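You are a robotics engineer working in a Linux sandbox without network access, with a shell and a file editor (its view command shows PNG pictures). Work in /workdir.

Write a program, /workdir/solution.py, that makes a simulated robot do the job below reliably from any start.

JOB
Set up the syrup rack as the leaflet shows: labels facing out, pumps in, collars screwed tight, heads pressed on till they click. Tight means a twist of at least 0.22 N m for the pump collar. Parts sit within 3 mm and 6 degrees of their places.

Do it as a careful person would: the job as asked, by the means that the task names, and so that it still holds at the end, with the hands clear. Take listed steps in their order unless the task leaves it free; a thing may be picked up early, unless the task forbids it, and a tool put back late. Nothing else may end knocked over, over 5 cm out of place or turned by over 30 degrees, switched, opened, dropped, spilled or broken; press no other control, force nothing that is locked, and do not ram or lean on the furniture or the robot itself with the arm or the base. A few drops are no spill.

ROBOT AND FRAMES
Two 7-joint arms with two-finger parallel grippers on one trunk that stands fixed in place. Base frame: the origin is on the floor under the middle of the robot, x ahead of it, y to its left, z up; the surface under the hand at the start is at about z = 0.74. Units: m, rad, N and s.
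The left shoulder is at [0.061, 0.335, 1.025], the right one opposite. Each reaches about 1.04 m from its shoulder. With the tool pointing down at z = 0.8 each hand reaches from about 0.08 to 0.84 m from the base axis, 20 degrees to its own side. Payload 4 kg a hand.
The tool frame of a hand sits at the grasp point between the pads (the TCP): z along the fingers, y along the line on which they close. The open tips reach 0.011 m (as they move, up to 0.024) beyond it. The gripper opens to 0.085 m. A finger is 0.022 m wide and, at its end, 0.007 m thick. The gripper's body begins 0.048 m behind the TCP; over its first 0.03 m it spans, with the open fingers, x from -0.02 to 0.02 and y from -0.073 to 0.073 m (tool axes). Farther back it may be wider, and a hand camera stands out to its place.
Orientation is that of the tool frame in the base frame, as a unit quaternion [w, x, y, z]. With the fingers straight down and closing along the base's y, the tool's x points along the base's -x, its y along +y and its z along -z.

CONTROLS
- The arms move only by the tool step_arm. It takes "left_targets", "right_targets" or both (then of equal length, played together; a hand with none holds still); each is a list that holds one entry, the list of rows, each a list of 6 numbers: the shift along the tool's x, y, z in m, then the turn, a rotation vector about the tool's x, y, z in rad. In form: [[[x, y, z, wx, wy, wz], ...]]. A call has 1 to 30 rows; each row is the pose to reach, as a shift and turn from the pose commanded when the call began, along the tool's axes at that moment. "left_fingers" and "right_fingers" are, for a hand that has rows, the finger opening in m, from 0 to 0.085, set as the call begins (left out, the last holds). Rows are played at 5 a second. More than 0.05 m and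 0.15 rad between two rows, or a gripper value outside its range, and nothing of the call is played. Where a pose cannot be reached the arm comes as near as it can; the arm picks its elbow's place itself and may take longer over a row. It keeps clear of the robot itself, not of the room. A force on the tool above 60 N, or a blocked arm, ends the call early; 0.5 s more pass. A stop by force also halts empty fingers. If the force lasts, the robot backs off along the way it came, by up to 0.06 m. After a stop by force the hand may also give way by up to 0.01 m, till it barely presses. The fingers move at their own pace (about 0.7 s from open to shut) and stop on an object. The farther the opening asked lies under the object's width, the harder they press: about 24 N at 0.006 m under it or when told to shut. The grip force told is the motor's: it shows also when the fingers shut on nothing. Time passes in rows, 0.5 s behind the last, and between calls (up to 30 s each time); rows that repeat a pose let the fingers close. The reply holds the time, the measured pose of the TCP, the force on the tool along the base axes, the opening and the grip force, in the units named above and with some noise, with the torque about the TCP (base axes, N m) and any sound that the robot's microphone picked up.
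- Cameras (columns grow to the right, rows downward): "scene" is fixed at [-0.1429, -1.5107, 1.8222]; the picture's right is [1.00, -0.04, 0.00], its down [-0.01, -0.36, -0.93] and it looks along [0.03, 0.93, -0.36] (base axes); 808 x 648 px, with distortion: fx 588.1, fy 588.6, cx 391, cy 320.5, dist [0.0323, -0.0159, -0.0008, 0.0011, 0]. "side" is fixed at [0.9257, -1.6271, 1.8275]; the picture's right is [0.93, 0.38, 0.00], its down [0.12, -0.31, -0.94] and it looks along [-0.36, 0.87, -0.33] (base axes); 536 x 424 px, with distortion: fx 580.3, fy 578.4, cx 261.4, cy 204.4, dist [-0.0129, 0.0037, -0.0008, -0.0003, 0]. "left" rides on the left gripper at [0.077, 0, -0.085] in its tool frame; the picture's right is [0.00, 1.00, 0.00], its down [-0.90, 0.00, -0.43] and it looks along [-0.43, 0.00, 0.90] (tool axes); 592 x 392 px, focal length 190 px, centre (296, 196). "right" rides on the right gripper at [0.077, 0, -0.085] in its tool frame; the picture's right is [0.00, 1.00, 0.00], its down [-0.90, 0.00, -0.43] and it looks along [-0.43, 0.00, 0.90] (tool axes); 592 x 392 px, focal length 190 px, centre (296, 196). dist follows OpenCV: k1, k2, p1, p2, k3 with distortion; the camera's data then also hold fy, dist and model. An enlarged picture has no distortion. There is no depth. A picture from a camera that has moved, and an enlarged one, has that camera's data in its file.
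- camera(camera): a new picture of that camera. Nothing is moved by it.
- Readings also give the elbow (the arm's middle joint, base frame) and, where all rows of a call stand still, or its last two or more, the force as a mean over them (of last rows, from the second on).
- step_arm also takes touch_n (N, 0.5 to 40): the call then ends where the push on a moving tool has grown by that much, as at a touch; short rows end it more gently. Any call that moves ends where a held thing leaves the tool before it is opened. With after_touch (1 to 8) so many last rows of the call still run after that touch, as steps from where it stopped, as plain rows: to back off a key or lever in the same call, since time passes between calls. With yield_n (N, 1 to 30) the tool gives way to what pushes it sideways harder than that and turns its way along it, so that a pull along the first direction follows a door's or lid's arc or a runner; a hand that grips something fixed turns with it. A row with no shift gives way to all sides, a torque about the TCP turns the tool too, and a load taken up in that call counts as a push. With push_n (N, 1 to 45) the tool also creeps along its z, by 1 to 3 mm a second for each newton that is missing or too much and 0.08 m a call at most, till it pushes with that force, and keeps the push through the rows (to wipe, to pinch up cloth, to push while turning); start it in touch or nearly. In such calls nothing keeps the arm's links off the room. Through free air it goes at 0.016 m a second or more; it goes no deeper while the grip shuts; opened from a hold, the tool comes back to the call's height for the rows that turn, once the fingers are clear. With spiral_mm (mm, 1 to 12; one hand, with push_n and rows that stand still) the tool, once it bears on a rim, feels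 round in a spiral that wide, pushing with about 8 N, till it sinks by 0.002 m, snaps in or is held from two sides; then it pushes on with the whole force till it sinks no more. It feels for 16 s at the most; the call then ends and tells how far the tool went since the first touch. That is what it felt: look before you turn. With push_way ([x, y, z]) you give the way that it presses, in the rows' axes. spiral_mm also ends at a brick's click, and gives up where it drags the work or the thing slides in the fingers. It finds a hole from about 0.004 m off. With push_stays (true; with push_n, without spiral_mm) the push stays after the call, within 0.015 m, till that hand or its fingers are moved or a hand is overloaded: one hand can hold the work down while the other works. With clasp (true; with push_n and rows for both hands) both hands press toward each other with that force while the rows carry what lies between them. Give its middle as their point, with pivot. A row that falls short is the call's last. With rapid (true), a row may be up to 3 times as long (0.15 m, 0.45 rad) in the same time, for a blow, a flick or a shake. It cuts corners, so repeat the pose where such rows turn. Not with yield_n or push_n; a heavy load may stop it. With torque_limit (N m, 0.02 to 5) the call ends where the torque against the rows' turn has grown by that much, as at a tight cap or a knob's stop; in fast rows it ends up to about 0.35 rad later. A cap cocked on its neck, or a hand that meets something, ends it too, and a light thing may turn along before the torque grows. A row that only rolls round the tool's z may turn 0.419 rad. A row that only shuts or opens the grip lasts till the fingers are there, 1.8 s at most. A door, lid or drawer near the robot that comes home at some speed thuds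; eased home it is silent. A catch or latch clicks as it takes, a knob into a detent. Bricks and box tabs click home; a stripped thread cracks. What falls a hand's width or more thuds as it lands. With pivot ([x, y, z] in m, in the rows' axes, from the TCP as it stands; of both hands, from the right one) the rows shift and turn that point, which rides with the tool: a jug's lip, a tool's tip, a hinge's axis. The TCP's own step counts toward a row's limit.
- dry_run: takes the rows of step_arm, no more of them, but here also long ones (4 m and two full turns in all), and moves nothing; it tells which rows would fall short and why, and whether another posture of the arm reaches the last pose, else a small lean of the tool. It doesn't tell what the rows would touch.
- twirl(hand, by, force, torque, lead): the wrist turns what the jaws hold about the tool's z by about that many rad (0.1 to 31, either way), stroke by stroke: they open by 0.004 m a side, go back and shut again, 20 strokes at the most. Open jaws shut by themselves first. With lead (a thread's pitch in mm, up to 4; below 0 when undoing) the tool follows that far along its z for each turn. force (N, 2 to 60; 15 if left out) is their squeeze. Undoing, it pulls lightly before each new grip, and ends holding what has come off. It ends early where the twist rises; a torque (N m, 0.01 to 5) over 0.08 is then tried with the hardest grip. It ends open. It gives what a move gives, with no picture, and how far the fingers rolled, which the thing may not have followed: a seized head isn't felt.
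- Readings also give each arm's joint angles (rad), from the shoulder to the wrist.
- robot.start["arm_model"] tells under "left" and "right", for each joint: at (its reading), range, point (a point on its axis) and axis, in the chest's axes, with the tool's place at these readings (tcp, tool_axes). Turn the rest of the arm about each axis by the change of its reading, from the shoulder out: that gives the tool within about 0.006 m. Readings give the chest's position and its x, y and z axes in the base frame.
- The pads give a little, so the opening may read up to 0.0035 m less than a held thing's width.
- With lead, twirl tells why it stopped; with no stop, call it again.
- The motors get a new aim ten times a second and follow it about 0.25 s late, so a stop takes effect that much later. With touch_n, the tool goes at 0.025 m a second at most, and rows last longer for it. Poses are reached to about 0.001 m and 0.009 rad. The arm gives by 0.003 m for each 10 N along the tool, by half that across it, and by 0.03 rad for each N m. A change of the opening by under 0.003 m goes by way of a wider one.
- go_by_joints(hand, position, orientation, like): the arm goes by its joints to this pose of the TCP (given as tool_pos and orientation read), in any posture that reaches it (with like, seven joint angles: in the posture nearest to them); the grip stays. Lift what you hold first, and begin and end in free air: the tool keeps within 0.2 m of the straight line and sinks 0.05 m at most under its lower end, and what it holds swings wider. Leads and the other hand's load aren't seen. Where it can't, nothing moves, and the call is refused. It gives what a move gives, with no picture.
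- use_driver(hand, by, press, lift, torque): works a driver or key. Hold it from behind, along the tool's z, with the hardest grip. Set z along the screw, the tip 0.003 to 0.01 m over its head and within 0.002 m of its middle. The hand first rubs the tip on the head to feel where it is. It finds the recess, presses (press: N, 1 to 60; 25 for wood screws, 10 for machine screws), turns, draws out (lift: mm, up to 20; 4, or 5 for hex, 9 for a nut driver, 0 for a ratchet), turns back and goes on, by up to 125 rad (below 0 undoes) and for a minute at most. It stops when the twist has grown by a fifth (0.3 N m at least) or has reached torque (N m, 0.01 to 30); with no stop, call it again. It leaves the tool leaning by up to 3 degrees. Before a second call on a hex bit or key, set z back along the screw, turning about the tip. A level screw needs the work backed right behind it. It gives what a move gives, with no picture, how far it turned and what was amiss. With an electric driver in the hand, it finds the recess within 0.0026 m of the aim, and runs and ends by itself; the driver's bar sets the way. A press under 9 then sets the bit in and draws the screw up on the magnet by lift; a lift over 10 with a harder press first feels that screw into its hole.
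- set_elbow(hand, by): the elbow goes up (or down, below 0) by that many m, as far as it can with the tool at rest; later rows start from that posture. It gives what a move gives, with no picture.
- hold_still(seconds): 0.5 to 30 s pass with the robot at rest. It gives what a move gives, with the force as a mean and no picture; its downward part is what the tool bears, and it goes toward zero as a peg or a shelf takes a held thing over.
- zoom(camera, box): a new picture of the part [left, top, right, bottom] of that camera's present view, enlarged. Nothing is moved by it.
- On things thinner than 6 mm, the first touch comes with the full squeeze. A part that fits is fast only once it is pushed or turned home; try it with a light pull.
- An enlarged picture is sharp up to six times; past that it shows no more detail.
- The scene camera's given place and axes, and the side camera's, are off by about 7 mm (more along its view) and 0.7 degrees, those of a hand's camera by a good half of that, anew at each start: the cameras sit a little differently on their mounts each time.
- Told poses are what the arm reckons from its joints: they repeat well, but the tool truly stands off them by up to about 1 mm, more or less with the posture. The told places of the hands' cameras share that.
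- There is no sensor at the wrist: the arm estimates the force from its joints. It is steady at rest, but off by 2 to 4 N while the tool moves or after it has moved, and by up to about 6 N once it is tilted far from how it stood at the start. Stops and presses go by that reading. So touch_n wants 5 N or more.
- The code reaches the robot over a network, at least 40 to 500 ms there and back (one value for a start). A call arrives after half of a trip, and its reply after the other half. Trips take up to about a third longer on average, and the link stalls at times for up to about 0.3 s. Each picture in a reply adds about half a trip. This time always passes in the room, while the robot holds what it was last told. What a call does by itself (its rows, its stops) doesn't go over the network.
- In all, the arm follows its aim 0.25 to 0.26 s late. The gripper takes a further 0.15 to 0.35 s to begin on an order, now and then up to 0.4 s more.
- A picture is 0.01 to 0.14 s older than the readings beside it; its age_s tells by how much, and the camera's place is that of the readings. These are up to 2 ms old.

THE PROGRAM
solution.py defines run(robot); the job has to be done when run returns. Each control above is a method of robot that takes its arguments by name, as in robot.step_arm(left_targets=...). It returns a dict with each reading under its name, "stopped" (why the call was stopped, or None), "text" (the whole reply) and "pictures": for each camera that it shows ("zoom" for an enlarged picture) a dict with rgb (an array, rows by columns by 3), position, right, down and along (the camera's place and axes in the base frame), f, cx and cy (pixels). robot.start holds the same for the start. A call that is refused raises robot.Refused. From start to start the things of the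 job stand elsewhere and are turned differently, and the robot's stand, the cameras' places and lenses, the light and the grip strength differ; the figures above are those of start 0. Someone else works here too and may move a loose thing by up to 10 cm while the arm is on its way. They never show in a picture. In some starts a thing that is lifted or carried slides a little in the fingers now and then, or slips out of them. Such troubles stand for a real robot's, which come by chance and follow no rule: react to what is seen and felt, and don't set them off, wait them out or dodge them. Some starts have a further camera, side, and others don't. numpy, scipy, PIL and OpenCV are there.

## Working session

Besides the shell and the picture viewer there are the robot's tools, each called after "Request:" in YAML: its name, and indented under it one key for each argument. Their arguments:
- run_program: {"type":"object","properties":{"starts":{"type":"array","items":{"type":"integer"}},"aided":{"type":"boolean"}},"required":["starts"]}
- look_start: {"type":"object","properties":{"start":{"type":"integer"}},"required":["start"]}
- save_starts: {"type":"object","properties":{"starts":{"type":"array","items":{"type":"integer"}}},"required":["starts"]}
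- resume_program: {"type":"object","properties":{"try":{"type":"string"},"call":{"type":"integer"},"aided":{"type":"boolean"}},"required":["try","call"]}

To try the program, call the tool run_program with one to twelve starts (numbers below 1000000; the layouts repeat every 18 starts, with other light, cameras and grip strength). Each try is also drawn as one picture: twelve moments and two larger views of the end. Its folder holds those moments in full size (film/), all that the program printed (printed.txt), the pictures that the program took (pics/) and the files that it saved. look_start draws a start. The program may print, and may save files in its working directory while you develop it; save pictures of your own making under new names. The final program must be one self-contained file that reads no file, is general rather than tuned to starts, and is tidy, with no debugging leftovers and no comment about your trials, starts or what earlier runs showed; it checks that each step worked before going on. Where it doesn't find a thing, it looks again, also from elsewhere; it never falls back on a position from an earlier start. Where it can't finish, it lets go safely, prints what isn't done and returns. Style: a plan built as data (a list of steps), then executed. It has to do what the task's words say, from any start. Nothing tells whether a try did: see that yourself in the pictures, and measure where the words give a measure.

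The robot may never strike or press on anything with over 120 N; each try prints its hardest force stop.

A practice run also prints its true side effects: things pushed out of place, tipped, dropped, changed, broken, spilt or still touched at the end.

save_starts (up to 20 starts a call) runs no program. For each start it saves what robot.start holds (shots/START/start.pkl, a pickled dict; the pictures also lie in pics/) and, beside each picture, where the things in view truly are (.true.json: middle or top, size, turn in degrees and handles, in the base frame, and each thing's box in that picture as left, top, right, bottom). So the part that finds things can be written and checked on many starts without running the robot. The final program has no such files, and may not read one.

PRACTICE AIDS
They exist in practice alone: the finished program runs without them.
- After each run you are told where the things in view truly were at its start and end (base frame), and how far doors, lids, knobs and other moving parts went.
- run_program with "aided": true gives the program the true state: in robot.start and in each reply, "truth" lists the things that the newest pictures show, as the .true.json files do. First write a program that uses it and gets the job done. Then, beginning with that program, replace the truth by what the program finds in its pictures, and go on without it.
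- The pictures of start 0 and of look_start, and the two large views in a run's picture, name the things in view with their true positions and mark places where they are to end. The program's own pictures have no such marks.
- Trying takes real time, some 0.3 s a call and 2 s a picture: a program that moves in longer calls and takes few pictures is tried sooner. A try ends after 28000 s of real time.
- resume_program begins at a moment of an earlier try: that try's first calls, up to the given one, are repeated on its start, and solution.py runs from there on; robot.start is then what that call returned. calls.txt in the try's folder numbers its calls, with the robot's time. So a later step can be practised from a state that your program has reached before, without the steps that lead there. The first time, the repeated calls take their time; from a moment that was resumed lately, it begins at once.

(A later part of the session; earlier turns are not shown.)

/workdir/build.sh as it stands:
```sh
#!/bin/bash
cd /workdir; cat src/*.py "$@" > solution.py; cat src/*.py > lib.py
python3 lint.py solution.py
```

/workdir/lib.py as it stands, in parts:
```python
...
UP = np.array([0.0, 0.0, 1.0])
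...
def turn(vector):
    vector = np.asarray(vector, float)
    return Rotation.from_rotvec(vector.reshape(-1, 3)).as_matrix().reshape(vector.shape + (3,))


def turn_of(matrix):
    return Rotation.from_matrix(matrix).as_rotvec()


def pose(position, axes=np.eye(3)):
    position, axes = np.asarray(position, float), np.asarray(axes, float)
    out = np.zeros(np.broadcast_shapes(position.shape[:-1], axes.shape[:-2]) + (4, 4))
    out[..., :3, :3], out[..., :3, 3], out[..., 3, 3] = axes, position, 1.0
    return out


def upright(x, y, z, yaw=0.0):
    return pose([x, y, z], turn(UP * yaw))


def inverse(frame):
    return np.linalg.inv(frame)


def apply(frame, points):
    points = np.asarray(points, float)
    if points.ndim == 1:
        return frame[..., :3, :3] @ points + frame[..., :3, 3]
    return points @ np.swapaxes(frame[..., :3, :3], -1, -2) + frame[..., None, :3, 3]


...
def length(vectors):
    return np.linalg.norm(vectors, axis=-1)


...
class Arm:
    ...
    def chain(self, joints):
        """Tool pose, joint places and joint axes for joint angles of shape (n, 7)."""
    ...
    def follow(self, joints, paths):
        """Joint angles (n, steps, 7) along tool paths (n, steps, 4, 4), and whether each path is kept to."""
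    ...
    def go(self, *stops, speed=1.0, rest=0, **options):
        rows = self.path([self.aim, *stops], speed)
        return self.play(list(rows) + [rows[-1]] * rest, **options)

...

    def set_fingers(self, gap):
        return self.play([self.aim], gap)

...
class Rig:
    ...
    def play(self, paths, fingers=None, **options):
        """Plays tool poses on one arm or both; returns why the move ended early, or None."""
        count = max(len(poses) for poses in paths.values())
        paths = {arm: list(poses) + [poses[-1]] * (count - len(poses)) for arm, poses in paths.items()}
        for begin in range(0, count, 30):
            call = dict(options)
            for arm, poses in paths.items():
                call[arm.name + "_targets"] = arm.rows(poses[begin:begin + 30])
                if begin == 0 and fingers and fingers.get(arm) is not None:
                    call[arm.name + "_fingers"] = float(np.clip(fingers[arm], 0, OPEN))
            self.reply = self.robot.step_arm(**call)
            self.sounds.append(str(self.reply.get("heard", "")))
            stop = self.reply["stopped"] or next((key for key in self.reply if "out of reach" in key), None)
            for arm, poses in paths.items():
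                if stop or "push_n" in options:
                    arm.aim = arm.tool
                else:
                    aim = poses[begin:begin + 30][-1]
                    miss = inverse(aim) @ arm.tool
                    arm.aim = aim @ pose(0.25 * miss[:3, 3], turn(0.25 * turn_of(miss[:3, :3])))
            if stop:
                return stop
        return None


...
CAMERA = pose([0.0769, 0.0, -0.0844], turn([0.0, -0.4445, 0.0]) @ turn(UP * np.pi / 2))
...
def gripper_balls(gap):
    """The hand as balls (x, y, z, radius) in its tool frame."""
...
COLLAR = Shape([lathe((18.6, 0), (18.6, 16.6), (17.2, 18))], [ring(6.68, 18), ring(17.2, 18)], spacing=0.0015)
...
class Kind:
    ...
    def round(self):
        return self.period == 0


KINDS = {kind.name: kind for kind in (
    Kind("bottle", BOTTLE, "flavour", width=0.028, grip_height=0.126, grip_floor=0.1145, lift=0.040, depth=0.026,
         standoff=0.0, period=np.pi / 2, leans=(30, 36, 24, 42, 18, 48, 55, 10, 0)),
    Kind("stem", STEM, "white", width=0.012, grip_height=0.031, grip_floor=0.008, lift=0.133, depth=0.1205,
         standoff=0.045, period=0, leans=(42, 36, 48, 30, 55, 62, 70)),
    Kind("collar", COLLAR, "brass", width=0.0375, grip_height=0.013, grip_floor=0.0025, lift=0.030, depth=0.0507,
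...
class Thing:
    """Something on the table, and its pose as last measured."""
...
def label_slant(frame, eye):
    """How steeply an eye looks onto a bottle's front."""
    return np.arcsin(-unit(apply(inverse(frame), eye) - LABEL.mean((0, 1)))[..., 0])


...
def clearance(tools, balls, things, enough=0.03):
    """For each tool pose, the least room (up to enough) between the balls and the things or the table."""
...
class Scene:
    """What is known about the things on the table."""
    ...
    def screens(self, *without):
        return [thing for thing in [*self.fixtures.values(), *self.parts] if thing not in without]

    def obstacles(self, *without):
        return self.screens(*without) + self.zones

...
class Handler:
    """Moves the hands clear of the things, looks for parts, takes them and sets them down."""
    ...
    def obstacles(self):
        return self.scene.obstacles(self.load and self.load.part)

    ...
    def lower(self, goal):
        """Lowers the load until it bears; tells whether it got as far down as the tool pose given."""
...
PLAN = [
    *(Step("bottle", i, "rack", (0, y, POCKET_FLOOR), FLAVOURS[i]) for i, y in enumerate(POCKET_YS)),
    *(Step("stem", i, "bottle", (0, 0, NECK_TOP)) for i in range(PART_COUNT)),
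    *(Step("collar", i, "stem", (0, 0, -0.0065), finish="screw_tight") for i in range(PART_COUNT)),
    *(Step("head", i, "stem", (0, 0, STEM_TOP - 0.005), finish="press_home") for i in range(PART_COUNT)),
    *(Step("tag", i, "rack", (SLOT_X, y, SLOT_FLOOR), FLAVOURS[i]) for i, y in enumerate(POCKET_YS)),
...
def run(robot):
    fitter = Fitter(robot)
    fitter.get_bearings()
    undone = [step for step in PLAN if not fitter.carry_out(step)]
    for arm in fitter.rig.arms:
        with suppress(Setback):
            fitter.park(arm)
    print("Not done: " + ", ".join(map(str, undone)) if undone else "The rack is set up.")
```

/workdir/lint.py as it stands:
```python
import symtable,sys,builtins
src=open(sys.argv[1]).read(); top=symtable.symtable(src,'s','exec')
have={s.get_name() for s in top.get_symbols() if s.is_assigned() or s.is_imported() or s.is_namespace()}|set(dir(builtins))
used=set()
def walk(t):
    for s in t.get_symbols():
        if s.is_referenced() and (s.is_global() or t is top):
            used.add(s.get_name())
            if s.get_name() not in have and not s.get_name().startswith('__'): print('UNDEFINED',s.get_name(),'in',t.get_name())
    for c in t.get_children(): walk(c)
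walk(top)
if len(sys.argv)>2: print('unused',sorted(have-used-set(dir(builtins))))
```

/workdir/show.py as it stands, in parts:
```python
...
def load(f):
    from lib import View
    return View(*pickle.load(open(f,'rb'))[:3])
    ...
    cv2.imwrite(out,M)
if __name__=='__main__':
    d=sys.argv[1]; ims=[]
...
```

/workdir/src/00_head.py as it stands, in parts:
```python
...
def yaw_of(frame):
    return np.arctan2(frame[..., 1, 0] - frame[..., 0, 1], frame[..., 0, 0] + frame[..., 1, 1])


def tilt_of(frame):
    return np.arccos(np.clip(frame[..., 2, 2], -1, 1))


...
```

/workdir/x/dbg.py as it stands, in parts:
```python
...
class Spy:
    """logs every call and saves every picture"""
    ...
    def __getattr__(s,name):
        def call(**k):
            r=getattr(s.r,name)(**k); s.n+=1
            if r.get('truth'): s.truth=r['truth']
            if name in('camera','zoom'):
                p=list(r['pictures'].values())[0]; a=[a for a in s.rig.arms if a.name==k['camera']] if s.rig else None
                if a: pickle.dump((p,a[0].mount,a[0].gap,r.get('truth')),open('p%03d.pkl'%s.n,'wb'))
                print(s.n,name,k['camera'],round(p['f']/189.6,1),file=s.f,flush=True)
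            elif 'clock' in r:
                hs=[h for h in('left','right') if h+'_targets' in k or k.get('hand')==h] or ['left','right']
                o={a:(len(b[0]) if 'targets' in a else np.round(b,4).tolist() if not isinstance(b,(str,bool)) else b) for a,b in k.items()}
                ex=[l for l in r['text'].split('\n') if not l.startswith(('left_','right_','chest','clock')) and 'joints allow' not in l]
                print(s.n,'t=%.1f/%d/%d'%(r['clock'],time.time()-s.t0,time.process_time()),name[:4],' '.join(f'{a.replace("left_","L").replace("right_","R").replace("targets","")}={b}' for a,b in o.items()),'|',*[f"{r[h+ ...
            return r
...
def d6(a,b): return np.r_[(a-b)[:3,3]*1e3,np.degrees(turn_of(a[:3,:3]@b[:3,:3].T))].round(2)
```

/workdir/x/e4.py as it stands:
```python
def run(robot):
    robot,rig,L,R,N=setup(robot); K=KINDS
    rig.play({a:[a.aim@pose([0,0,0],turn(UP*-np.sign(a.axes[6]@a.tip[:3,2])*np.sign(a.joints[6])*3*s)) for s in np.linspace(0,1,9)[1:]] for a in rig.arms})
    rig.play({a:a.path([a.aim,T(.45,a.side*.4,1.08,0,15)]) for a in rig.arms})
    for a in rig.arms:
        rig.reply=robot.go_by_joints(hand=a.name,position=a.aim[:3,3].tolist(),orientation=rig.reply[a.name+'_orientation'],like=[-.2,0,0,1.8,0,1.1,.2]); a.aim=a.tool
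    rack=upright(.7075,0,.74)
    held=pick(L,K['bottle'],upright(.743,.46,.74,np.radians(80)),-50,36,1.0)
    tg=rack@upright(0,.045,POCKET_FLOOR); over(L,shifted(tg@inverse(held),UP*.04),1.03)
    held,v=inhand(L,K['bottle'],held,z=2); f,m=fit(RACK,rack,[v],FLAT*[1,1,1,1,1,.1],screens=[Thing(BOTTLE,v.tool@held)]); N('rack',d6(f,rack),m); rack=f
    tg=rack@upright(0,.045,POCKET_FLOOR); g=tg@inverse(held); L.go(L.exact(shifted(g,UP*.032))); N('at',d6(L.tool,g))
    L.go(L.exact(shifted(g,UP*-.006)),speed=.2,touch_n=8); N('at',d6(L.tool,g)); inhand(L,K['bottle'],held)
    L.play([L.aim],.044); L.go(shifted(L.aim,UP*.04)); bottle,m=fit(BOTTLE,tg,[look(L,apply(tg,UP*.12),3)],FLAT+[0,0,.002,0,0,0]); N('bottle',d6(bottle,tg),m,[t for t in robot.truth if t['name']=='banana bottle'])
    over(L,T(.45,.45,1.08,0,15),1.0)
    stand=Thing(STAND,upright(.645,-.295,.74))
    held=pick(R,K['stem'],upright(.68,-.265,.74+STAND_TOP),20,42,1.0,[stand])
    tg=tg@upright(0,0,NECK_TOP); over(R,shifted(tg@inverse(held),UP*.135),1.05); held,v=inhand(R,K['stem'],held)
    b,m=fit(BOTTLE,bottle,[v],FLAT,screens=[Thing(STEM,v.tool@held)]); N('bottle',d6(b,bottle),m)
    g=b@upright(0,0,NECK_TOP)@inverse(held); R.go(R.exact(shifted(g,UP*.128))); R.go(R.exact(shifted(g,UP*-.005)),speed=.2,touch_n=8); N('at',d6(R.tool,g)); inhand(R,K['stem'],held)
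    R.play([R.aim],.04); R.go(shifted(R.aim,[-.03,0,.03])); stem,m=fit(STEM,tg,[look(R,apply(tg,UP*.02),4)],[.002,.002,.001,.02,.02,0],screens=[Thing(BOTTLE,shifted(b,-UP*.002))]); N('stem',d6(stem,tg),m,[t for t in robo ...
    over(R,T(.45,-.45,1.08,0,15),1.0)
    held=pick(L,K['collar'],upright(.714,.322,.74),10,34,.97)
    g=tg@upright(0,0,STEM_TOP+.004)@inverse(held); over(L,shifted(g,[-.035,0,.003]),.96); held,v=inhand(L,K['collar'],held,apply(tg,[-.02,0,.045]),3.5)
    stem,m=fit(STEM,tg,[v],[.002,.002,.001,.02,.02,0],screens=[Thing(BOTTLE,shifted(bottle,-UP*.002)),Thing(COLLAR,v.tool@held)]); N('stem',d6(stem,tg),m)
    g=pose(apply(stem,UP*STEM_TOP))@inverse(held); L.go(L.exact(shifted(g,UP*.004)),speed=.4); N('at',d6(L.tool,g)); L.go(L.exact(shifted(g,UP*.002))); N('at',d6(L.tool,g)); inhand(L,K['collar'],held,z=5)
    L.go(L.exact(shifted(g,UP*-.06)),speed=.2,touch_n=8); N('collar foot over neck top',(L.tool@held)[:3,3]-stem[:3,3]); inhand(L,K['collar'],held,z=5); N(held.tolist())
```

View /workdir/v/a.png

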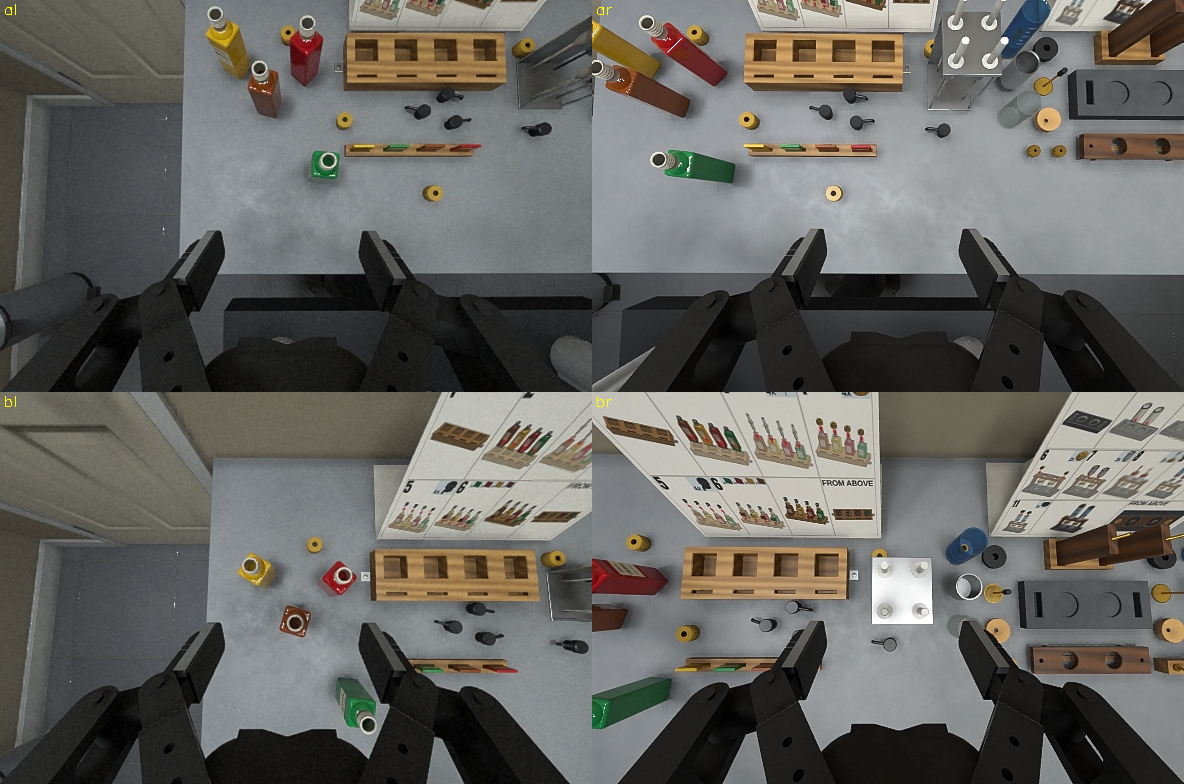

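```bash
cd /workdir && head -20 x/e5.py | cut -c1-260; head -5 runs/012_start2/calls.txt | cut -c1-200; tail -3 runs/012_start2/calls.txt | cut -c1-200; head -3 runs/012_start2/log.txt | cut -c1-300; df -h /workdir | tail -1
```

```text
def run(robot):
    robot,rig,L,R,N=setup(robot); K=KINDS
    c=np.array([.7075,.0457,.867])
    def tr(z=.02): 
        v=look(L,c+UP*z,4); N([(t['name'][:8],t['centre'],t['yaw'],t['tilt'],t['foot_top_z']) for t in robot.truth if length(t['centre'][:2]-c[:2])<.03]); return v
    L.play([L.aim]*3)
    for f in (15,20,25,32):
        L.play([L.aim]*8,push_n=f,push_way=(-L.aim[2,:3]).tolist()); tr(.06); N([(k,v) for k,v in rig.reply.items() if not k.startswith(('left_','right_','chest','clock','text','truth','pict'))])
    L.play([L.aim]*3); L.play([L.aim],.05); L.go(shifted(L.aim,[-.02,0,.04])); tr(.06)
    rack=upright(.7075,0,.74)
    over(L,T(.45,.45,1.08,0,15),1.0)
    A=R
    held=pick(A,K['tag'],upright(.4845,.147,.74+TAG_FOOT),0,48,1.0)
    tg=rack@upright(SLOT_X,.045,SLOT_FLOOR); over(A,shifted(tg@inverse(held),[-.03,0,.025]),.85)
    held,v=inhand(A,K['tag'],held,apply(tg,[-.015,0,.02]),3); f,m=fit(RACK,rack,[v],FLAT*[1,1,1,1,1,.1],screens=[Thing(TAG,v.tool@held),Thing(BOTTLE,rack@upright(0,.045,.006))]); N('rack',d6(f,rack),m); rack=f
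    tg=rack@upright(SLOT_X,.045,SLOT_FLOOR); g=tg@inverse(held); A.go(A.exact(shifted(g,UP*.018)),speed=.4); N('at',d6(A.tool,g))
    A.go(A.exact(shifted(g,UP*-.008)),speed=.1,touch_n=8); N('at',d6(A.tool,g)); inhand(A,K['tag'],held)
    A.play([A.aim],.058); A.go(shifted(A.aim,[-.03,0,.02])); t,m=fit(TAG,tg,[look(A,apply(tg,UP*.03),4)],[.002,.002,.002,.03,.03,.03],screens=[Thing(RACK,rack)]); N('tag',d6(t,tg),m,[t for t in robot.truth if t['name']=='banana tag'])
1 3.3 s step_arm
2 5.3 s step_arm
3 10.7 s go_by_joints
4 16.0 s go_by_joints
5 17.8 s step_arm
255 418.2 s step_arm
256 419.2 s step_arm
257 419.6 s zoom
1 t=376.8/2/0 step L=3 | [0.7007,0.0429,0.9466] F[1.9,1.4,14.3] T[-0.17,0.5,-0.12] g0.0295/30.3 q[1.1,1.1,1.4,1.1,-0.8,1.2,-0.5] 
2 t=379.2/9/0 step push_n=15 push_way=[-0.508, -0.0102, 0.8613] L=8 | [0.7007,0.0428,0.9462] F[1.2,1.4,14.8] T[-0.1,0.37,-0.14] g0.0295/30.1 q[1.1,1.1,1.4,1.1,-0.8,1.1,-0.5] 
3 zoom left 4.0
/dev/vda        252G  2.4G   79G   3% /
```

```bash
cd /workdir && grep -n "def setup" -A12 x/*.py | cut -c1-260 | head -30
```

```text
x/e3.py:20:def setup(robot):
x/e3.py-21-    robot=Spy(robot); rig=robot.rig=Rig(robot); L,R=rig.arms
x/e3.py-22-    L.mount=np.array([2.5,.11,-2.89,-.16,.64,-12.37])*1e-3; R.mount=np.array([-.75,-2.29,-4.26,2.42,-1.46,-1.02])*1e-3
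x/e3.py-23-    return robot,rig,L,R,robot.note
```

```bash
cd /workdir && cat > x/state.py <<'EOF'
import pickle,io,copy
def _table():
    t={k:v for k,v in globals().items() if isinstance(v,(Shape,type))}; t.update({'K_'+k:v for k,v in KINDS.items()}); return t
def dump_state(f,path,calls=0):
    names={id(v):k for k,v in _table().items()}
    class P(pickle.Pickler):
        def persistent_id(s,o): return names.get(id(o))
    sc=copy.copy(f.scene); sc.overviews=[]
    for v in f.scene.overviews:
        v=copy.copy(v); v.__dict__.pop('slopes',None); v.rgb=v.rgb.round().astype(np.uint8); sc.overviews.append(v)
    P(open(path,'wb')).dump(dict(scene=sc,arms=[(a.mount,a.aim,a.joints) for a in f.rig.arms],calls=calls,pictures={k:f.rig.robot.start['pictures'][k] for k in('left','right')}))
def load_state(path):
    t=_table()
    class U(pickle.Unpickler):
        def persistent_load(s,k): return t[k]
    d=U(open(path,'rb')).load()
    for v in d['scene'].overviews: v.rgb=v.rgb.astype(np.float32)
    fresh=Scene(); fresh.__dict__.update(d['scene'].__dict__); d['scene']=fresh
    return d
def nm(t): return (t.flavour[:3]+'.' if t.flavour else '')+next((k.lower() for k,v in _table().items() if v is t.shape),'?')
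def at(f): return '(%.4f %.4f %.4f y%.0f t%.1f)'%(*f[:3,3],np.degrees(yaw_of(f)),np.degrees(tilt_of(f)))
def leg_text(l):
    if not l: return 'None'
    h=lambda t:np.degrees(np.arctan2(t[1,0],t[0,0]))
    return '%s %s cost %.1f lean %.0f take %.0f put %.0f %s'%(nm(l.part),l.arm.name[0],l.cost,180-np.degrees(tilt_of(l.hold)),h(l.part.frame@l.hold),h(l.target@l.hold),'' if l.final else 'STAGE '+at(l.target))
EOF
cat > x/spyrun.py <<'EOF'
_run=run
def run(robot):
    spy=Spy(robot); N=spy.note; st=load_state(RESUME) if RESUME else None
    if st: spy.n=st['calls']; spy.start=dict(spy.start,pictures=st['pictures'])
    def hook(cls,name,fn):
        old=getattr(cls,name); setattr(cls,name,lambda *a,**k:fn(old,*a,**k))
    def bearings(old,f):
        spy.rig=f.rig
        if st:
            f.scene=st['scene']
            for a,(m,aim,_) in zip(f.rig.arms,st['arms']): a.mount,a.aim=m,aim
        else: old(f)
        N('SCENE',*[nm(t)+at(t.frame)+(str(t.label_votes) if t.label_votes is not None else '') for t in f.scene.screens()])
    def carry(old,f,step):
        i=PLAN.index(step)
        if st and i<int(RESUME[-6:-4]) and not hasattr(f,'_going'): return True
        f._going=True
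        dump_state(f,'s%02d.pkl'%i,spy.n); N('STEP',i,step,'call',spy.n)
        if i>=STOP: raise KeyboardInterrupt
        return old(f,step)
    def take(old,f,leg): N('LEG',leg_text(leg)); return old(f,leg)
    def setback(old,s,*a): N('SETBACK',*a); return old(s,*a)
    def logged(old,*a,**k):
        del fits[:]; r=old(*a,**k); N(old.__name__,r,*fits[-3:]); return r
    fits=[]; _fit=fit
    def fit2(shape,guess,*a,**k):
        r=_fit(shape,guess,*a,**k); fits.append('%s %.2f %s'%(nm(Thing(shape,guess)),r[1],d6(r[0],guess).round(1).tolist())); return r
    globals()['fit']=fit2
    hook(Handler,'get_bearings',bearings); hook(Fitter,'carry_out',carry); hook(Handler,'take',take); hook(Setback,'__init__',setback)
    for c,n in((Handler,'remeasure'),(Handler,'measure_load'),(Scene,'find_fixture'),(Scene,'read_label')): hook(c,n,logged)
    try: _run(spy)
    except KeyboardInterrupt: pass
EOF
cat > dbg.sh <<'EOF'
#!/bin/bash
# dbg.sh STOP [resume state file] [extra files]
cd /workdir; echo "STOP=${1:-99}; RESUME=$([ -n "$2" ] && echo "'/workdir/$2'" || echo None)" > x/cfg.py
shift; shift; ./build.sh x/cfg.py x/dbg.py x/state.py x/spyrun.py "$@"
EOF
chmod +x dbg.sh; ./dbg.sh 1
```

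```text
(no output)
```

Request:
run_program:
  starts: [0,9]
  aided: true

```text
start 0: the program ran to its end; ended at 82 s after 73 calls; force stops 0; side effects: none; picture: runs/015_start0/film.png
truly, at the start (base frame, m): caramel bottle middle [0.713, 0.585, 0.806], turned -175.0 degrees; pump stem middle [0.66, -0.115, 0.83], turned -90.0 degrees; caramel tag middle [0.535, 0.141, 0.763], turned -90.0 degrees; banana bottle middle [0.859, 0.468, 0.806], turned 149.0 degrees; pump stem middle [0.66, -0.175, 0.83], turned -90.0 degrees; banana tag middle [0.535, 0.297, 0.763], turned -90.0 degrees; cherry bottle middle [0.398, 0.319, 0.806], turned -97.0 degrees; pump stem middle [0.73, -0.115, 0.83], turned -90.0 degrees; cherry tag middle [0.535, 0.063, 0.763], turned -90.0 degrees; mint bottle middle [0.488, 0.454, 0.806], turned 166.0 degrees; pump stem middle [0.73, -0.175, 0.83], turned -90.0 degrees; mint tag middle [0.535, 0.219, 0.763], turned -90.0 degrees; pump collar middle [0.837, 0.39, 0.749], turned -109.0 degrees; pump head middle [0.652, 0.389, 0.752], turned 173.0 degrees; pump collar middle [0.715, 0.483, 0.749], turned 175.0 degrees; pump head middle [0.588, 0.281, 0.752], turned -160.0 degrees
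truly, at the end (base frame, m): caramel bottle middle [0.758, 0.285, 0.813], turned -91.0 degrees; pump stem middle [0.66, -0.115, 0.83], turned -90.0 degrees; caramel tag middle [0.535, 0.141, 0.763], turned -90.0 degrees; banana bottle middle [0.859, 0.468, 0.806], turned 149.0 degrees; pump stem middle [0.66, -0.175, 0.83], turned -90.0 degrees; banana tag middle [0.535, 0.297, 0.763], turned -90.0 degrees; cherry bottle middle [0.398, 0.319, 0.806], turned -97.0 degrees; pump stem middle [0.73, -0.115, 0.83], turned -90.0 degrees; cherry tag middle [0.535, 0.063, 0.763], turned -90.0 degrees; mint bottle middle [0.488, 0.454, 0.806], turned 166.0 degrees; pump stem middle [0.73, -0.175, 0.83], turned -90.0 degrees; mint tag middle [0.535, 0.219, 0.763], turned -90.0 degrees; pump collar middle [0.837, 0.39, 0.749], turned -109.0 degrees; pump head middle [0.652, 0.389, 0.752], turned 173.0 degrees; pump collar middle [0.715, 0.483, 0.749], turned 175.0 degrees; pump head middle [0.588, 0.281, 0.752], turned -160.0 degrees

start 9: the program ran to its end; ended at 84 s after 55 calls; force stops 0; side effects: none; picture: runs/015_start9/film.png
truly, at the start (base frame, m): caramel bottle middle [0.642, 0.359, 0.806], turned 164.0 degrees; pump stem middle [0.66, -0.265, 0.83], turned -90.0 degrees; caramel tag middle [0.535, -0.009, 0.763], turned -90.0 degrees; banana bottle middle [0.739, 0.436, 0.806], turned -121.0 degrees; pump stem middle [0.66, -0.325, 0.83], turned -90.0 degrees; banana tag middle [0.535, 0.147, 0.763], turned -90.0 degrees; cherry bottle middle [0.723, 0.276, 0.806], turned 47.0 degrees; pump stem middle [0.73, -0.265, 0.83], turned -90.0 degrees; cherry tag middle [0.535, -0.087, 0.763], turned -90.0 degrees; mint bottle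 middle [0.482, 0.241, 0.806], turned 174.0 degrees; pump stem middle [0.73, -0.325, 0.83], turned -90.0 degrees; mint tag middle [0.535, 0.069, 0.763], turned -90.0 degrees; pump collar middle [0.814, 0.314, 0.749], turned 52.0 degrees; pump head middle [0.662, -0.071, 0.752], turned -10.0 degrees; pump collar middle [0.433, -0.023, 0.749], turned -24.0 degrees; pump head middle [0.628, 0.012, 0.752], turned 163.0 degrees
truly, at the end (base frame, m): caramel bottle middle [0.758, 0.135, 0.813], turned -88.0 degrees; pump stem middle [0.66, -0.265, 0.83], turned -90.0 degrees; caramel tag middle [0.535, -0.009, 0.763], turned -90.0 degrees; banana bottle middle [0.739, 0.436, 0.806], turned -121.0 degrees; pump stem middle [0.66, -0.325, 0.83], turned -90.0 degrees; banana tag middle [0.535, 0.147, 0.763], turned -90.0 degrees; cherry bottle middle [0.723, 0.276, 0.806], turned 47.0 degrees; pump stem middle [0.73, -0.265, 0.83], turned -90.0 degrees; cherry tag middle [0.535, -0.087, 0.763], turned -90.0 degrees; mint bottle middle [0.482, 0.241, 0.806], turned 174.0 degrees; pump stem middle [0.73, -0.325, 0.83], turned -90.0 degrees; mint tag middle [0.535, 0.069, 0.763], turned -90.0 degrees; pump collar middle [0.814, 0.314, 0.749], turned 52.0 degrees; pump head middle [0.662, -0.071, 0.752], turned -10.0 degrees; pump collar middle [0.433, -0.023, 0.749], turned -24.0 degrees; pump head middle [0.628, 0.012, 0.752], turned 163.0 degrees
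```

```bash
cd /workdir; grep -v " zoom " runs/015_start9/log.txt | cut -c1-1300 | sed 's/ T\[[^]]*\]//g'; grep SCENE runs/015_start0/log.txt
```

```text
1 t=9.2/13/0 go_b hand=right position=[0.58, -0.2, 1.08] orientation=[0.0, 0.9701, 0.0, 0.2426] like=[0.0, 0.0, 0.0, 1.8, 0.0, 0.9, 0.0] | [0.5799,-0.1997,1.0801] F[1.4,-2.3,-1.4] g0.0851/0.1 q[0.4,0.2,0.0,1.6,0.2,0.8,-0.4] 
2 t=19.5/28/0 go_b hand=left position=[0.58, 0.2, 1.08] orientation=[0.0, 0.9701, 0.0, 0.2426] like=[0.0, 0.0, 0.0, 1.8, 0.0, 0.9, 0.0] | [0.5805,0.1998,1.0803] F[0.8,2.0,-0.6] g0.0851/0.1 q[0.4,0.2,0.0,1.6,0.2,0.9,-0.4] 
3 camera left 1.0
4 camera right 1.0
5 camera right 1.0
    find_fixture None rack 0.89 [-0.3, 0.2, 0.0, 0.0, 0.0, -0.0]
    find_fixture None stand 0.80 [-2.3, 1.0, 0.0, -0.0, 0.0, 0.0]
    find_fixture None holder 0.90 [0.9, -0.8, -0.0, -0.0, -0.0, 0.1]
    read_label True bottle 0.95 [-0.0, -0.0, 0.0, 0.0, 0.0, 0.1]
    read_label True bottle 0.96 [-0.0, 0.0, -0.0, 0.0, -0.0, -0.0]
17 camera left 1.0
    find_fixture None holder 0.89 [-3.0, -0.5, -0.0, 0.0, -0.0, 0.0]
    read_label True bottle 0.93 [-0.3, -1.5, 0.0, -0.0, 0.0, 0.1]
    read_label True bottle 0.94 [-0.0, 0.0, 0.0, 0.0, -0.0, -0.1]
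    read_label True bottle 0.96 [0.0, 0.0, -0.0, 0.0, -0.0, -0.1]
27 t=42.8/92/6 step R=11 | [0.3596,-0.5702,1.099] F[1.8,0.2,-0.6] g0.0851/0.0 q[-0.2,-0.1,0.5,1.8,-0.0,1.1,0.2] 
28 t=45.0/95/6 step L=6 Lfingers=0.085 | [0.7179,0.3629,1.0792] F[2.1,3.5,0.9] g0.0851/0.1 q[-0.0,0.5,0.0,1.2,-0.0,0.9,0.1] 
29 camera left 1.0
    read_label True bottle 0.96 [-1.0, -0.7, -0.0, -0.0, 0.0, -0.7]
    read_label True bottle 0.95 [-0.6, -0.6, 0.0, -0.0, -0.0, 0.7]
    read_label True bottle 0.90 [-0.8, -0.5, 0.0, -0.0, -0.0, -1.0]
33 t=50.0/106/6 step L=8 Lfingers=0.085 | [0.4263,0.2621,1.0795] F[1.3,2.6,0.9] g0.0851/0.1 q[0.1,-0.2,-0.1,2.0,0.0,0.8,-0.1] 
34 camera left 1.0
    read_label True bottle 0.97 [1.5, 0.4, 0.0, -0.0, -0.0, 1.5]
    read_label True bottle 0.93 [1.1, 0.4, 0.0, -0.0, -0.0, -0.6]
    read_label True bottle 0.95 [0.9, 0.3, 0.0, -0.0, -0.0, 1.1]
    SCENE leaflet(0.8147 0.0022 0.7420 y-0 t30.0) rack(0.7577 0.0022 0.7400 y-0 t0.0) stand(0.6937 -0.2930 0.7400 y0 t0.0) holder(0.5350 0.0295 0.7400 y0 t0.0) stem(0.7287 -0.2629 0.8684 y0 t0.0) stem(0.6587 -0.2630 0.8684 y0 t0.0) stem(0.6587 -0.3230 0.8684 y0 t0.0) stem(0.7287 -0.3229 0.8684 y0 t0.0) che.bottle(0.7223 0.2769 0.7400 y136 t0.0)[ 1.  0.  0. -1.] min.bottle(0.4815 0.2410 0.7400 y-6 t0.0)[ 0. -1. -3.  0.] collar(0.8125 0.3143 0.7400 y-0 t0.0) collar(0.6034 0.1829 0.7400 y0 t0.0) head(0.6226 0.0002 0.7400 y-107 t0.0) head(0.6631 -0.0557 0.7400 y80 t0.0) ban.tag(0.5350 0.1465 0.7440 y0 t0.0) min.tag(0.5350 0.0685 0.7440 y0 t0.0) car.tag(0.5351 -0.0095 0.7440 y0 t0.0) che.tag(0.5351 -0.0875 0.7440 y0 t0.0) car.bottle(0.6419 0.3589 0.7400 y164 t0.0)[ 0.  0. -1. -2.] ban.bottle(0.7393 0.4366 0.7400 y-30 t0.0)[ 1. -2.  0.  0.] collar(0.7827 -0.2537 0.7400 y-0 t0.0) head(0.5804 -0.2773 0.7400 y-97 t0.0) head(0.5977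 -0.0741 0.7400 y100 t0.0) collar(0.4322 -0.0233 0.7400 y0 t0.0)
    STEP 0 bottle of the caramel syrup call 38
39 t=56.1/122/7 step L=9 | [0.5788,0.5246,0.9402] F[0.9,1.4,0.3] g0.0851/0.0 q[-0.3,0.4,0.2,1.8,-0.5,0.6,0.8] 
    read_label True bottle 0.95 [-0.5, -1.0, 0.0, -0.0, 0.0, -1.6]
    LEG car.bottle l cost 2.0 lean 30 take -58 put 50 
41 t=60.0/130/7 step L=11 Lfingers=0.042 | [0.6369,0.365,0.9153] F[1.5,2.7,-0.2] g0.0423/0.0 q[-0.5,0.7,-0.3,1.5,-0.4,0.9,1.6] 
    remeasure True bottle 0.98 [0.0, 1.4, 0.0, -0.0, 0.0, 1.6]
43 t=62.8/134/7 step touch_n=12 L=3 | [0.6361,0.3665,0.8809] F[2.0,2.8,-0.9] g0.0423/0.1 q[-0.5,0.7,-0.3,1.5,-0.5,0.8,1.6] 
44 t=65.0/138/7 step L=1 Lfingers=0.0 | [0.6363,0.3668,0.8813] F[1.7,2.7,-1.7] g0.0276/39.9 q[-0.5,0.7,-0.3,1.5,-0.5,0.8,1.6] 
45 t=66.8/142/7 step L=4 | [0.6358,0.366,0.9211] F[1.3,2.5,-3.6] g0.0276/39.4 q[-0.5,0.7,-0.3,1.5,-0.4,0.9,1.5] 
    measure_load True bottle 0.97 [0.8, 0.4, 1.5, 0.4, -0.2, 0.2]
47 t=74.1/162/7 step L=29 | [0.7511,0.1296,0.9199] F[2.1,3.3,0.1] g0.0271/40.0 q[0.6,1.0,0.5,0.7,0.1,1.3,-1.3] 
    measure_load True bottle 0.95 [5.0, 1.5, -0.1, 0.8, -2.4, 2.0]
    remeasure True rack 0.89 [-0.4, -2.8, -0.0, 0.0, -0.0, 0.2]
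50 t=76.6/171/7 step L=2 | [0.7511,0.1277,0.9167] F[0.9,3.0,-0.9] g0.0271/39.3 q[0.6,1.1,0.5,0.7,0.0,1.3,-1.2] 
51 t=78.3/175/7 step touch_n=8 L=6 | [0.752,0.1279,0.9118] F[4.4,3.3,0.3] g0.0271/40.0 q[0.6,1.1,0.5,0.7,0.1,1.3,-1.3] stopped in row 3 (left hand): the force on the tool changed by as much as was asked; the commanded pose now lies on the row's line, as far along as the tool got stopped in row 3 (left hand): the force on the tool changed by as much as was asked; the commanded pose now lies on the row's line, as far along as the tool got
52 t=80.7/180/7 step touch_n=8 L=5 | [0.752,0.1276,0.8887] F[1.5,1.8,1.4] g0.0271/39.6 q[0.6,1.1,0.5,0.8,0.0,1.2,-1.3] stopped in row 5 (left hand): the force on the tool changed by as much as was asked; the commanded pose now lies on the row's line, as far along as the tool got stopped in row 5 (left hand): the force on the tool changed by as much as was asked; the commanded pose now lies on the row's line, as far along as the tool got
53 t=82.2/185/7 step L=1 Lfingers=0.042 | [0.751,0.1274,0.889] F[0.5,2.1,1.4] g0.0416/0.0 q[0.6,1.1,0.5,0.7,0.0,1.2,-1.3] 
54 t=83.6/187/7 step L=3 | [0.7512,0.1275,0.9243] F[1.1,2.9,1.5] g0.0416/0.0 q[0.6,1.1,0.5,0.7,0.0,1.3,-1.2] 
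    remeasure True bottle 0.98 [0.4, 0.2, 0.0, -0.0, 0.0, 1.5]
    STEP 1 bottle of the banana syrup call 55
    SCENE leaflet(0.8153 0.1506 0.7420 y0 t30.0) rack(0.7583 0.1505 0.7400 y0 t0.0) stand(0.6946 -0.1453 0.7400 y0 t0.0) holder(0.5356 0.1793 0.7400 y0 t0.0) stem(0.7296 -0.1153 0.8684 y0 t0.0) stem(0.6596 -0.1154 0.8684 y0 t0.0) stem(0.6597 -0.1754 0.8684 y0 t0.0) stem(0.7297 -0.1753 0.8684 y0 t0.0) collar(0.5079 0.3678 0.7400 y-0 t0.0) collar(0.8359 0.3882 0.7400 y0 t0.0) collar(0.6524 -0.0525 0.7400 y0 t0.0) head(0.5785 -0.0271 0.7400 y77 t0.0) head(0.6500 0.3716 0.7400 y-97 t0.0) head(0.5926 0.2655 0.7400 y-71 t0.0) car.bottle(0.7125 0.5839 0.7400 y-176 t0.0)[ 0.  0. -1. -2.] ban.bottle(0.8569 0.4689 0.7400 y155 t0.0)[ 0.  0. -2. -3.] min.bottle(0.4883 0.4523 0.7400 y-15 t0.0)[ 0.  0. -1.  0.] collar(0.7147 0.4815 0.7400 y0 t0.0) head(0.5193 -0.1552 0.7400 y-41 t0.0) che.bottle(0.3986 0.3173 0.7400 y-97 t0.0)[ 0.  0. -1. -1.] ban.tag(0.5355 0.2963 0.7440 y0 t0.0) min.tag(0.5356 0.2183 0.7440 y0 t0.0) car.tag(0.5356 0.1403 0.7440 y0 t0.0) che.tag(0.5357 0.0623 0.7440 y0 t0.0)
```

```bash
cd /workdir && cat > fake.py <<'EOF'
"""fake.py [-v] state.pkl ... : runs the plan on a kinematic robot with perfect perception"""
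import sys,time,os
os.environ['OMP_NUM_THREADS']=os.environ['OPENBLAS_NUM_THREADS']='1'
exec(compile(open('lib.py').read(),'lib.py','exec')); exec(open('x/state.py').read())
V='-v' in sys.argv
class Fake:
    class Refused(Exception): pass
    def __init__(s): s.start=pickle.load(open('shots/0/start.pkl','rb')); s.r=dict(s.start); s.t=0; s.n=0; s.turn={}; s.grip={}
    def put(s,a,q):
        T=a.chain(q[None])[0][0]; s.r[a.name+'_joint angles']=q; s.r[a.name+'_tool_pos']=T[:3,3]; s.r[a.name+'_orientation']=np.roll(Rotation.from_matrix(T[:3,:3]).as_quat(),1); return T
    def go_by_joints(s,hand,position,orientation,like):
        a=s.arms[hand]; g=pose(position,Rotation.from_quat(np.roll(orientation,-1)).as_matrix()); q=np.array(like,float)
        tr,ok=a.follow(q,a.path([a.chain(q[None])[0][0],g],.5)[None]); s.cmd[hand]=s.put(a,tr[0,-1]); s.t+=5; log('J'+hand[0]); return dict(s.r)
    def hold_still(s,seconds): s.t+=seconds; return dict(s.r)
    def step_arm(s,**k):
        s.n+=1; s.r['heard']='snap' if 'push_n' in k else ''; s.r['stopped']=None
        for h,a in s.arms.items():
            if h+'_targets' not in k: continue
            rows=np.array(k[h+'_targets'][0]); P=s.cmd[h]@pose(rows[:,:3],turn(rows[:,3:])); Q=np.r_[[s.cmd[h]],P]; D=inverse(Q[:-1])@Q[1:]; m=3 if k.get('rapid') else 1
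            assert len(rows)<=30 and length(D[:,:3,3]).max()<.05*m and length(turn_of(D[:,:3,:3])).max()<.15*m,(length(D[:,:3,3]),length(turn_of(D[:,:3,:3])))
            s.t+=max(len(rows)*.2,length(D[:,:3,3]).sum()/.025*('touch_n' in k))+.9
            if h+'_fingers' in k:
                g=k[h+'_fingers']; s.t+=.6*(len(rows)==1); near=[p for p in s.f.scene.parts if length(apply(p.frame,UP*p.kind.grip_height)-s.cmd[h][:3,3])<.025 and g<p.kind.width]
                s.grip[h]=near[0] if near else None; s.grip[h]=max(near,key=lambda p:p.kind.width) if near else None; s.r[h+'_finger_gap']=s.grip[h].kind.width if near else g
            p=s.grip.get(h); s.r[h+'_torque']=[0,0,0]
            if p and p.shape is COLLAR and p in s.f.scene.seated.values():
                s.turn[p]=s.turn.get(p,0)-turn_of(Q[1:,:3,:3]@np.swapaxes(Q[:-1,:3,:3],1,2))[:,2].sum()
                if s.turn[p]>12.9: s.r[h+'_torque']=[0,0,.4]; s.r[h+'_finger_gap']=.0374+.0005*np.sin(12*s.turn[p])
            tr,ok=a.follow(np.array(s.r[h+'_joint angles']),P[None])
            if not ok[0]: log('NOTKEPT',at(P[-1]),tr[0,-1].round(1))
            room=clearance(P,gripper_balls(s.r[h+'_finger_gap']),s.f.scene.obstacles(p)).min()
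            if room<0: log('ROOM%.1f'%(room*1e3))
            s.put(a,tr[0,-1]); s.cmd[h]=P[-1]
        return dict(s.r)
out=[]
def log(*a):
    out.append(' '.join(map(str,a)))
def hook(cls,name,fn):
    old=getattr(cls,name); setattr(cls,name,lambda *a,**k:fn(old,*a,**k))
def read_label(old,sc,arm,b):
    eye=apply(arm.tool,CAMERA[:3,3]); b.true=getattr(b,'true',yaw_of(b.frame))
    for k in range(4):
        side=b.frame@upright(0,0,0,k*np.pi/2)
        if label_slant(side,eye)>.22: b.label_votes[k]+=1 if k==0 else -1
    return True
def lower(old,f,goal,*a,**k): f.load.arm.go(goal,speed=.15,touch_n=8); return True
def take(old,f,leg):
    if V or leg.cost>8 or not leg.final: log(leg_text(leg))
    return old(f,leg)
hook(Scene,'take_in',lambda *a:None); hook(Scene,'read_label',read_label); hook(Handler,'remeasure',lambda *a,**k:True); hook(Handler,'measure_load',lambda *a,**k:True)
hook(Handler,'lower',lower); hook(Handler,'take',take); hook(Setback,'__init__',lambda old,s,*a:(log('SETBACK',*a),old(s,*a))[1]); looks_bare=lambda *a:True
exec(open('x/fakemore.py').read()) if os.path.exists('x/fakemore.py') else 0
def setup(f,path):
    st=load_state(path); r=f.rig.robot; f.scene=st['scene']; r.f=f; r.arms={a.name:a for a in f.rig.arms}; r.cmd={}
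    for a,(m,aim,q) in zip(f.rig.arms,st['arms']): a.aim=r.cmd[a.name]=r.put(a,q)
    f.rig.reply=dict(r.r); return f
_print=print
if __name__=='__main__':
  print=lambda *a:log(*a) if 'Not done' in str(a) else 0
  for path in [a for a in sys.argv[1:] if a[0]!='-']:
    r=Fake(); del out[:]; t=time.process_time(); Handler.get_bearings=lambda f:setup(f,path); run(r)
    _print('==',path,'t=%d calls=%d cpu=%d'%(r.t,r.n,time.process_time()-t)); seen=[]
    for o in out:
        if o not in seen: _print('  ',o,'x%d'%out.count(o) if out.count(o)>1 else ''); seen.append(o)
EOF
python3 fake.py -v runs/015_start0/s00.pkl > o1.txt 2>&1 & python3 fake.py -v runs/015_start9/s00.pkl > o2.txt 2>&1; wait; tail -n 45 o1.txt o2.txt
```

```text
==> o1.txt <==
== runs/015_start0/s00.pkl t=814 calls=362 cpu=4
   car.bottle l cost 3.5 lean 30 take 104 put -80  
   ban.bottle l cost 4.4 lean 42 take 65 put -90  
   Jl x2
   che.bottle l cost 1.9 lean 30 take -77 put 20  
   min.bottle l cost 0.9 lean 30 take -25 put -10  
   stem l cost 0.8 lean 36 take -20 put -10  
   stem l cost 0.7 lean 42 take -30 put -30  
   stem l cost 0.6 lean 42 take -30 put -30  
   stem l cost 0.5 lean 42 take -30 put -30  
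   collar l cost 4.1 lean 27 take 0 put 0  
   collar l cost 4.8 lean 27 take -50 put -20  
   collar l cost 5.8 lean 32 take -20 put -20  
   collar l cost 6.7 lean 38 take -60 put -30  
   NOTKEPT (0.7500 0.0083 0.8990 y-140 t142.0) [ 0.9  1.3  1.2  0.5 -0.5  1.3 -1.2] 
   NOTKEPT (0.7500 0.0082 0.8980 y-140 t142.0) [ 0.9  1.3  1.2  0.5 -0.5  1.3 -1.2] 
   NOTKEPT (0.7500 0.0082 0.8970 y-140 t142.0) [ 0.9  1.3  1.2  0.5 -0.6  1.3 -1.2] 
   head l cost 1.1 lean 24 take -51 put -10  
   head l cost 2.0 lean 30 take 57 put -20  
   head l cost 2.2 lean 24 take -51 put 20  
   head l cost 2.6 lean 30 take -87 put 10  
   car.tag r cost 5.1 lean 58 take 0 put 0  
   ban.tag r cost 1.9 lean 48 take 0 put 0  
   che.tag r cost 2.8 lean 43 take 0 put 0  
   min.tag r cost 2.7 lean 48 take 0 put 0  

==> o2.txt <==
== runs/015_start9/s00.pkl t=703 calls=300 cpu=13
   car.bottle l cost 2.2 lean 30 take 84 put -80  
   ban.bottle l cost 1.0 lean 30 take -40 put -10  
   che.bottle l cost 1.8 lean 30 take 66 put -70  
   min.bottle r cost 1.1 lean 30 take 34 put 40  
   stem r cost 0.8 lean 42 take 30 put 30  
   stem l cost 0.8 lean 42 take -30 put -30  
   stem r cost 0.8 lean 36 take 20 put 20  x2
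   collar l cost 3.9 lean 32 take -10 put -10  
   collar l cost 4.8 lean 32 take -70 put -30  
   collar r cost 5.5 lean 38 take 100 put 50  
   NOTKEPT (0.7577 -0.0541 0.8987 y-90 t142.0) [ 0.   1.2 -0.5  0.5 -0.2  1.3  1.4] 
   NOTKEPT (0.7578 -0.0541 0.8976 y-90 t142.0) [ 0.   1.2 -0.5  0.5 -0.1  1.3  1.4] 
   NOTKEPT (0.7578 -0.0541 0.8965 y-90 t142.0) [ 0.   1.2 -0.5  0.5 -0.1  1.3  1.4] 
   NOTKEPT (0.7578 -0.0541 0.8954 y-90 t142.0) [ 0.   1.2 -0.5  0.5 -0.1  1.3  1.4] 
   NOTKEPT (0.7578 -0.0541 0.8943 y-90 t142.0) [ 0.   1.2 -0.5  0.5 -0.1  1.3  1.4] 
   Jl x2
   Jr 
   SETBACK no hand can get at the collar x8
   head l cost 1.7 lean 30 take -87 put 20  
   head r cost 1.9 lean 30 take 100 put -0  
   head r cost 2.1 lean 30 take -67 put 30  
   SETBACK no hand can get at the head x8
   car.tag r cost 3.2 lean 48 take 0 put -0  
   ban.tag r cost 2.4 lean 43 take 0 put -0  
   che.tag l cost 3.3 lean 43 take 0 put -0  
   min.tag l cost 3.1 lean 43 take 0 put -0  
   Not done: collar of the mint syrup, head of the mint syrup 
```

```bash
cd /workdir && sed -i "s/r\['stopped'\] or '',\*ex,file/*[e.replace('the force on the tool changed by as much as was asked; the commanded pose now lies on the row\\\\'s line, as far along as the tool got','TOUCH') for e in ex],file/" x/dbg.py && ./dbg.sh 99 && python3 -c "import solution"
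```

```text
(no output)
```

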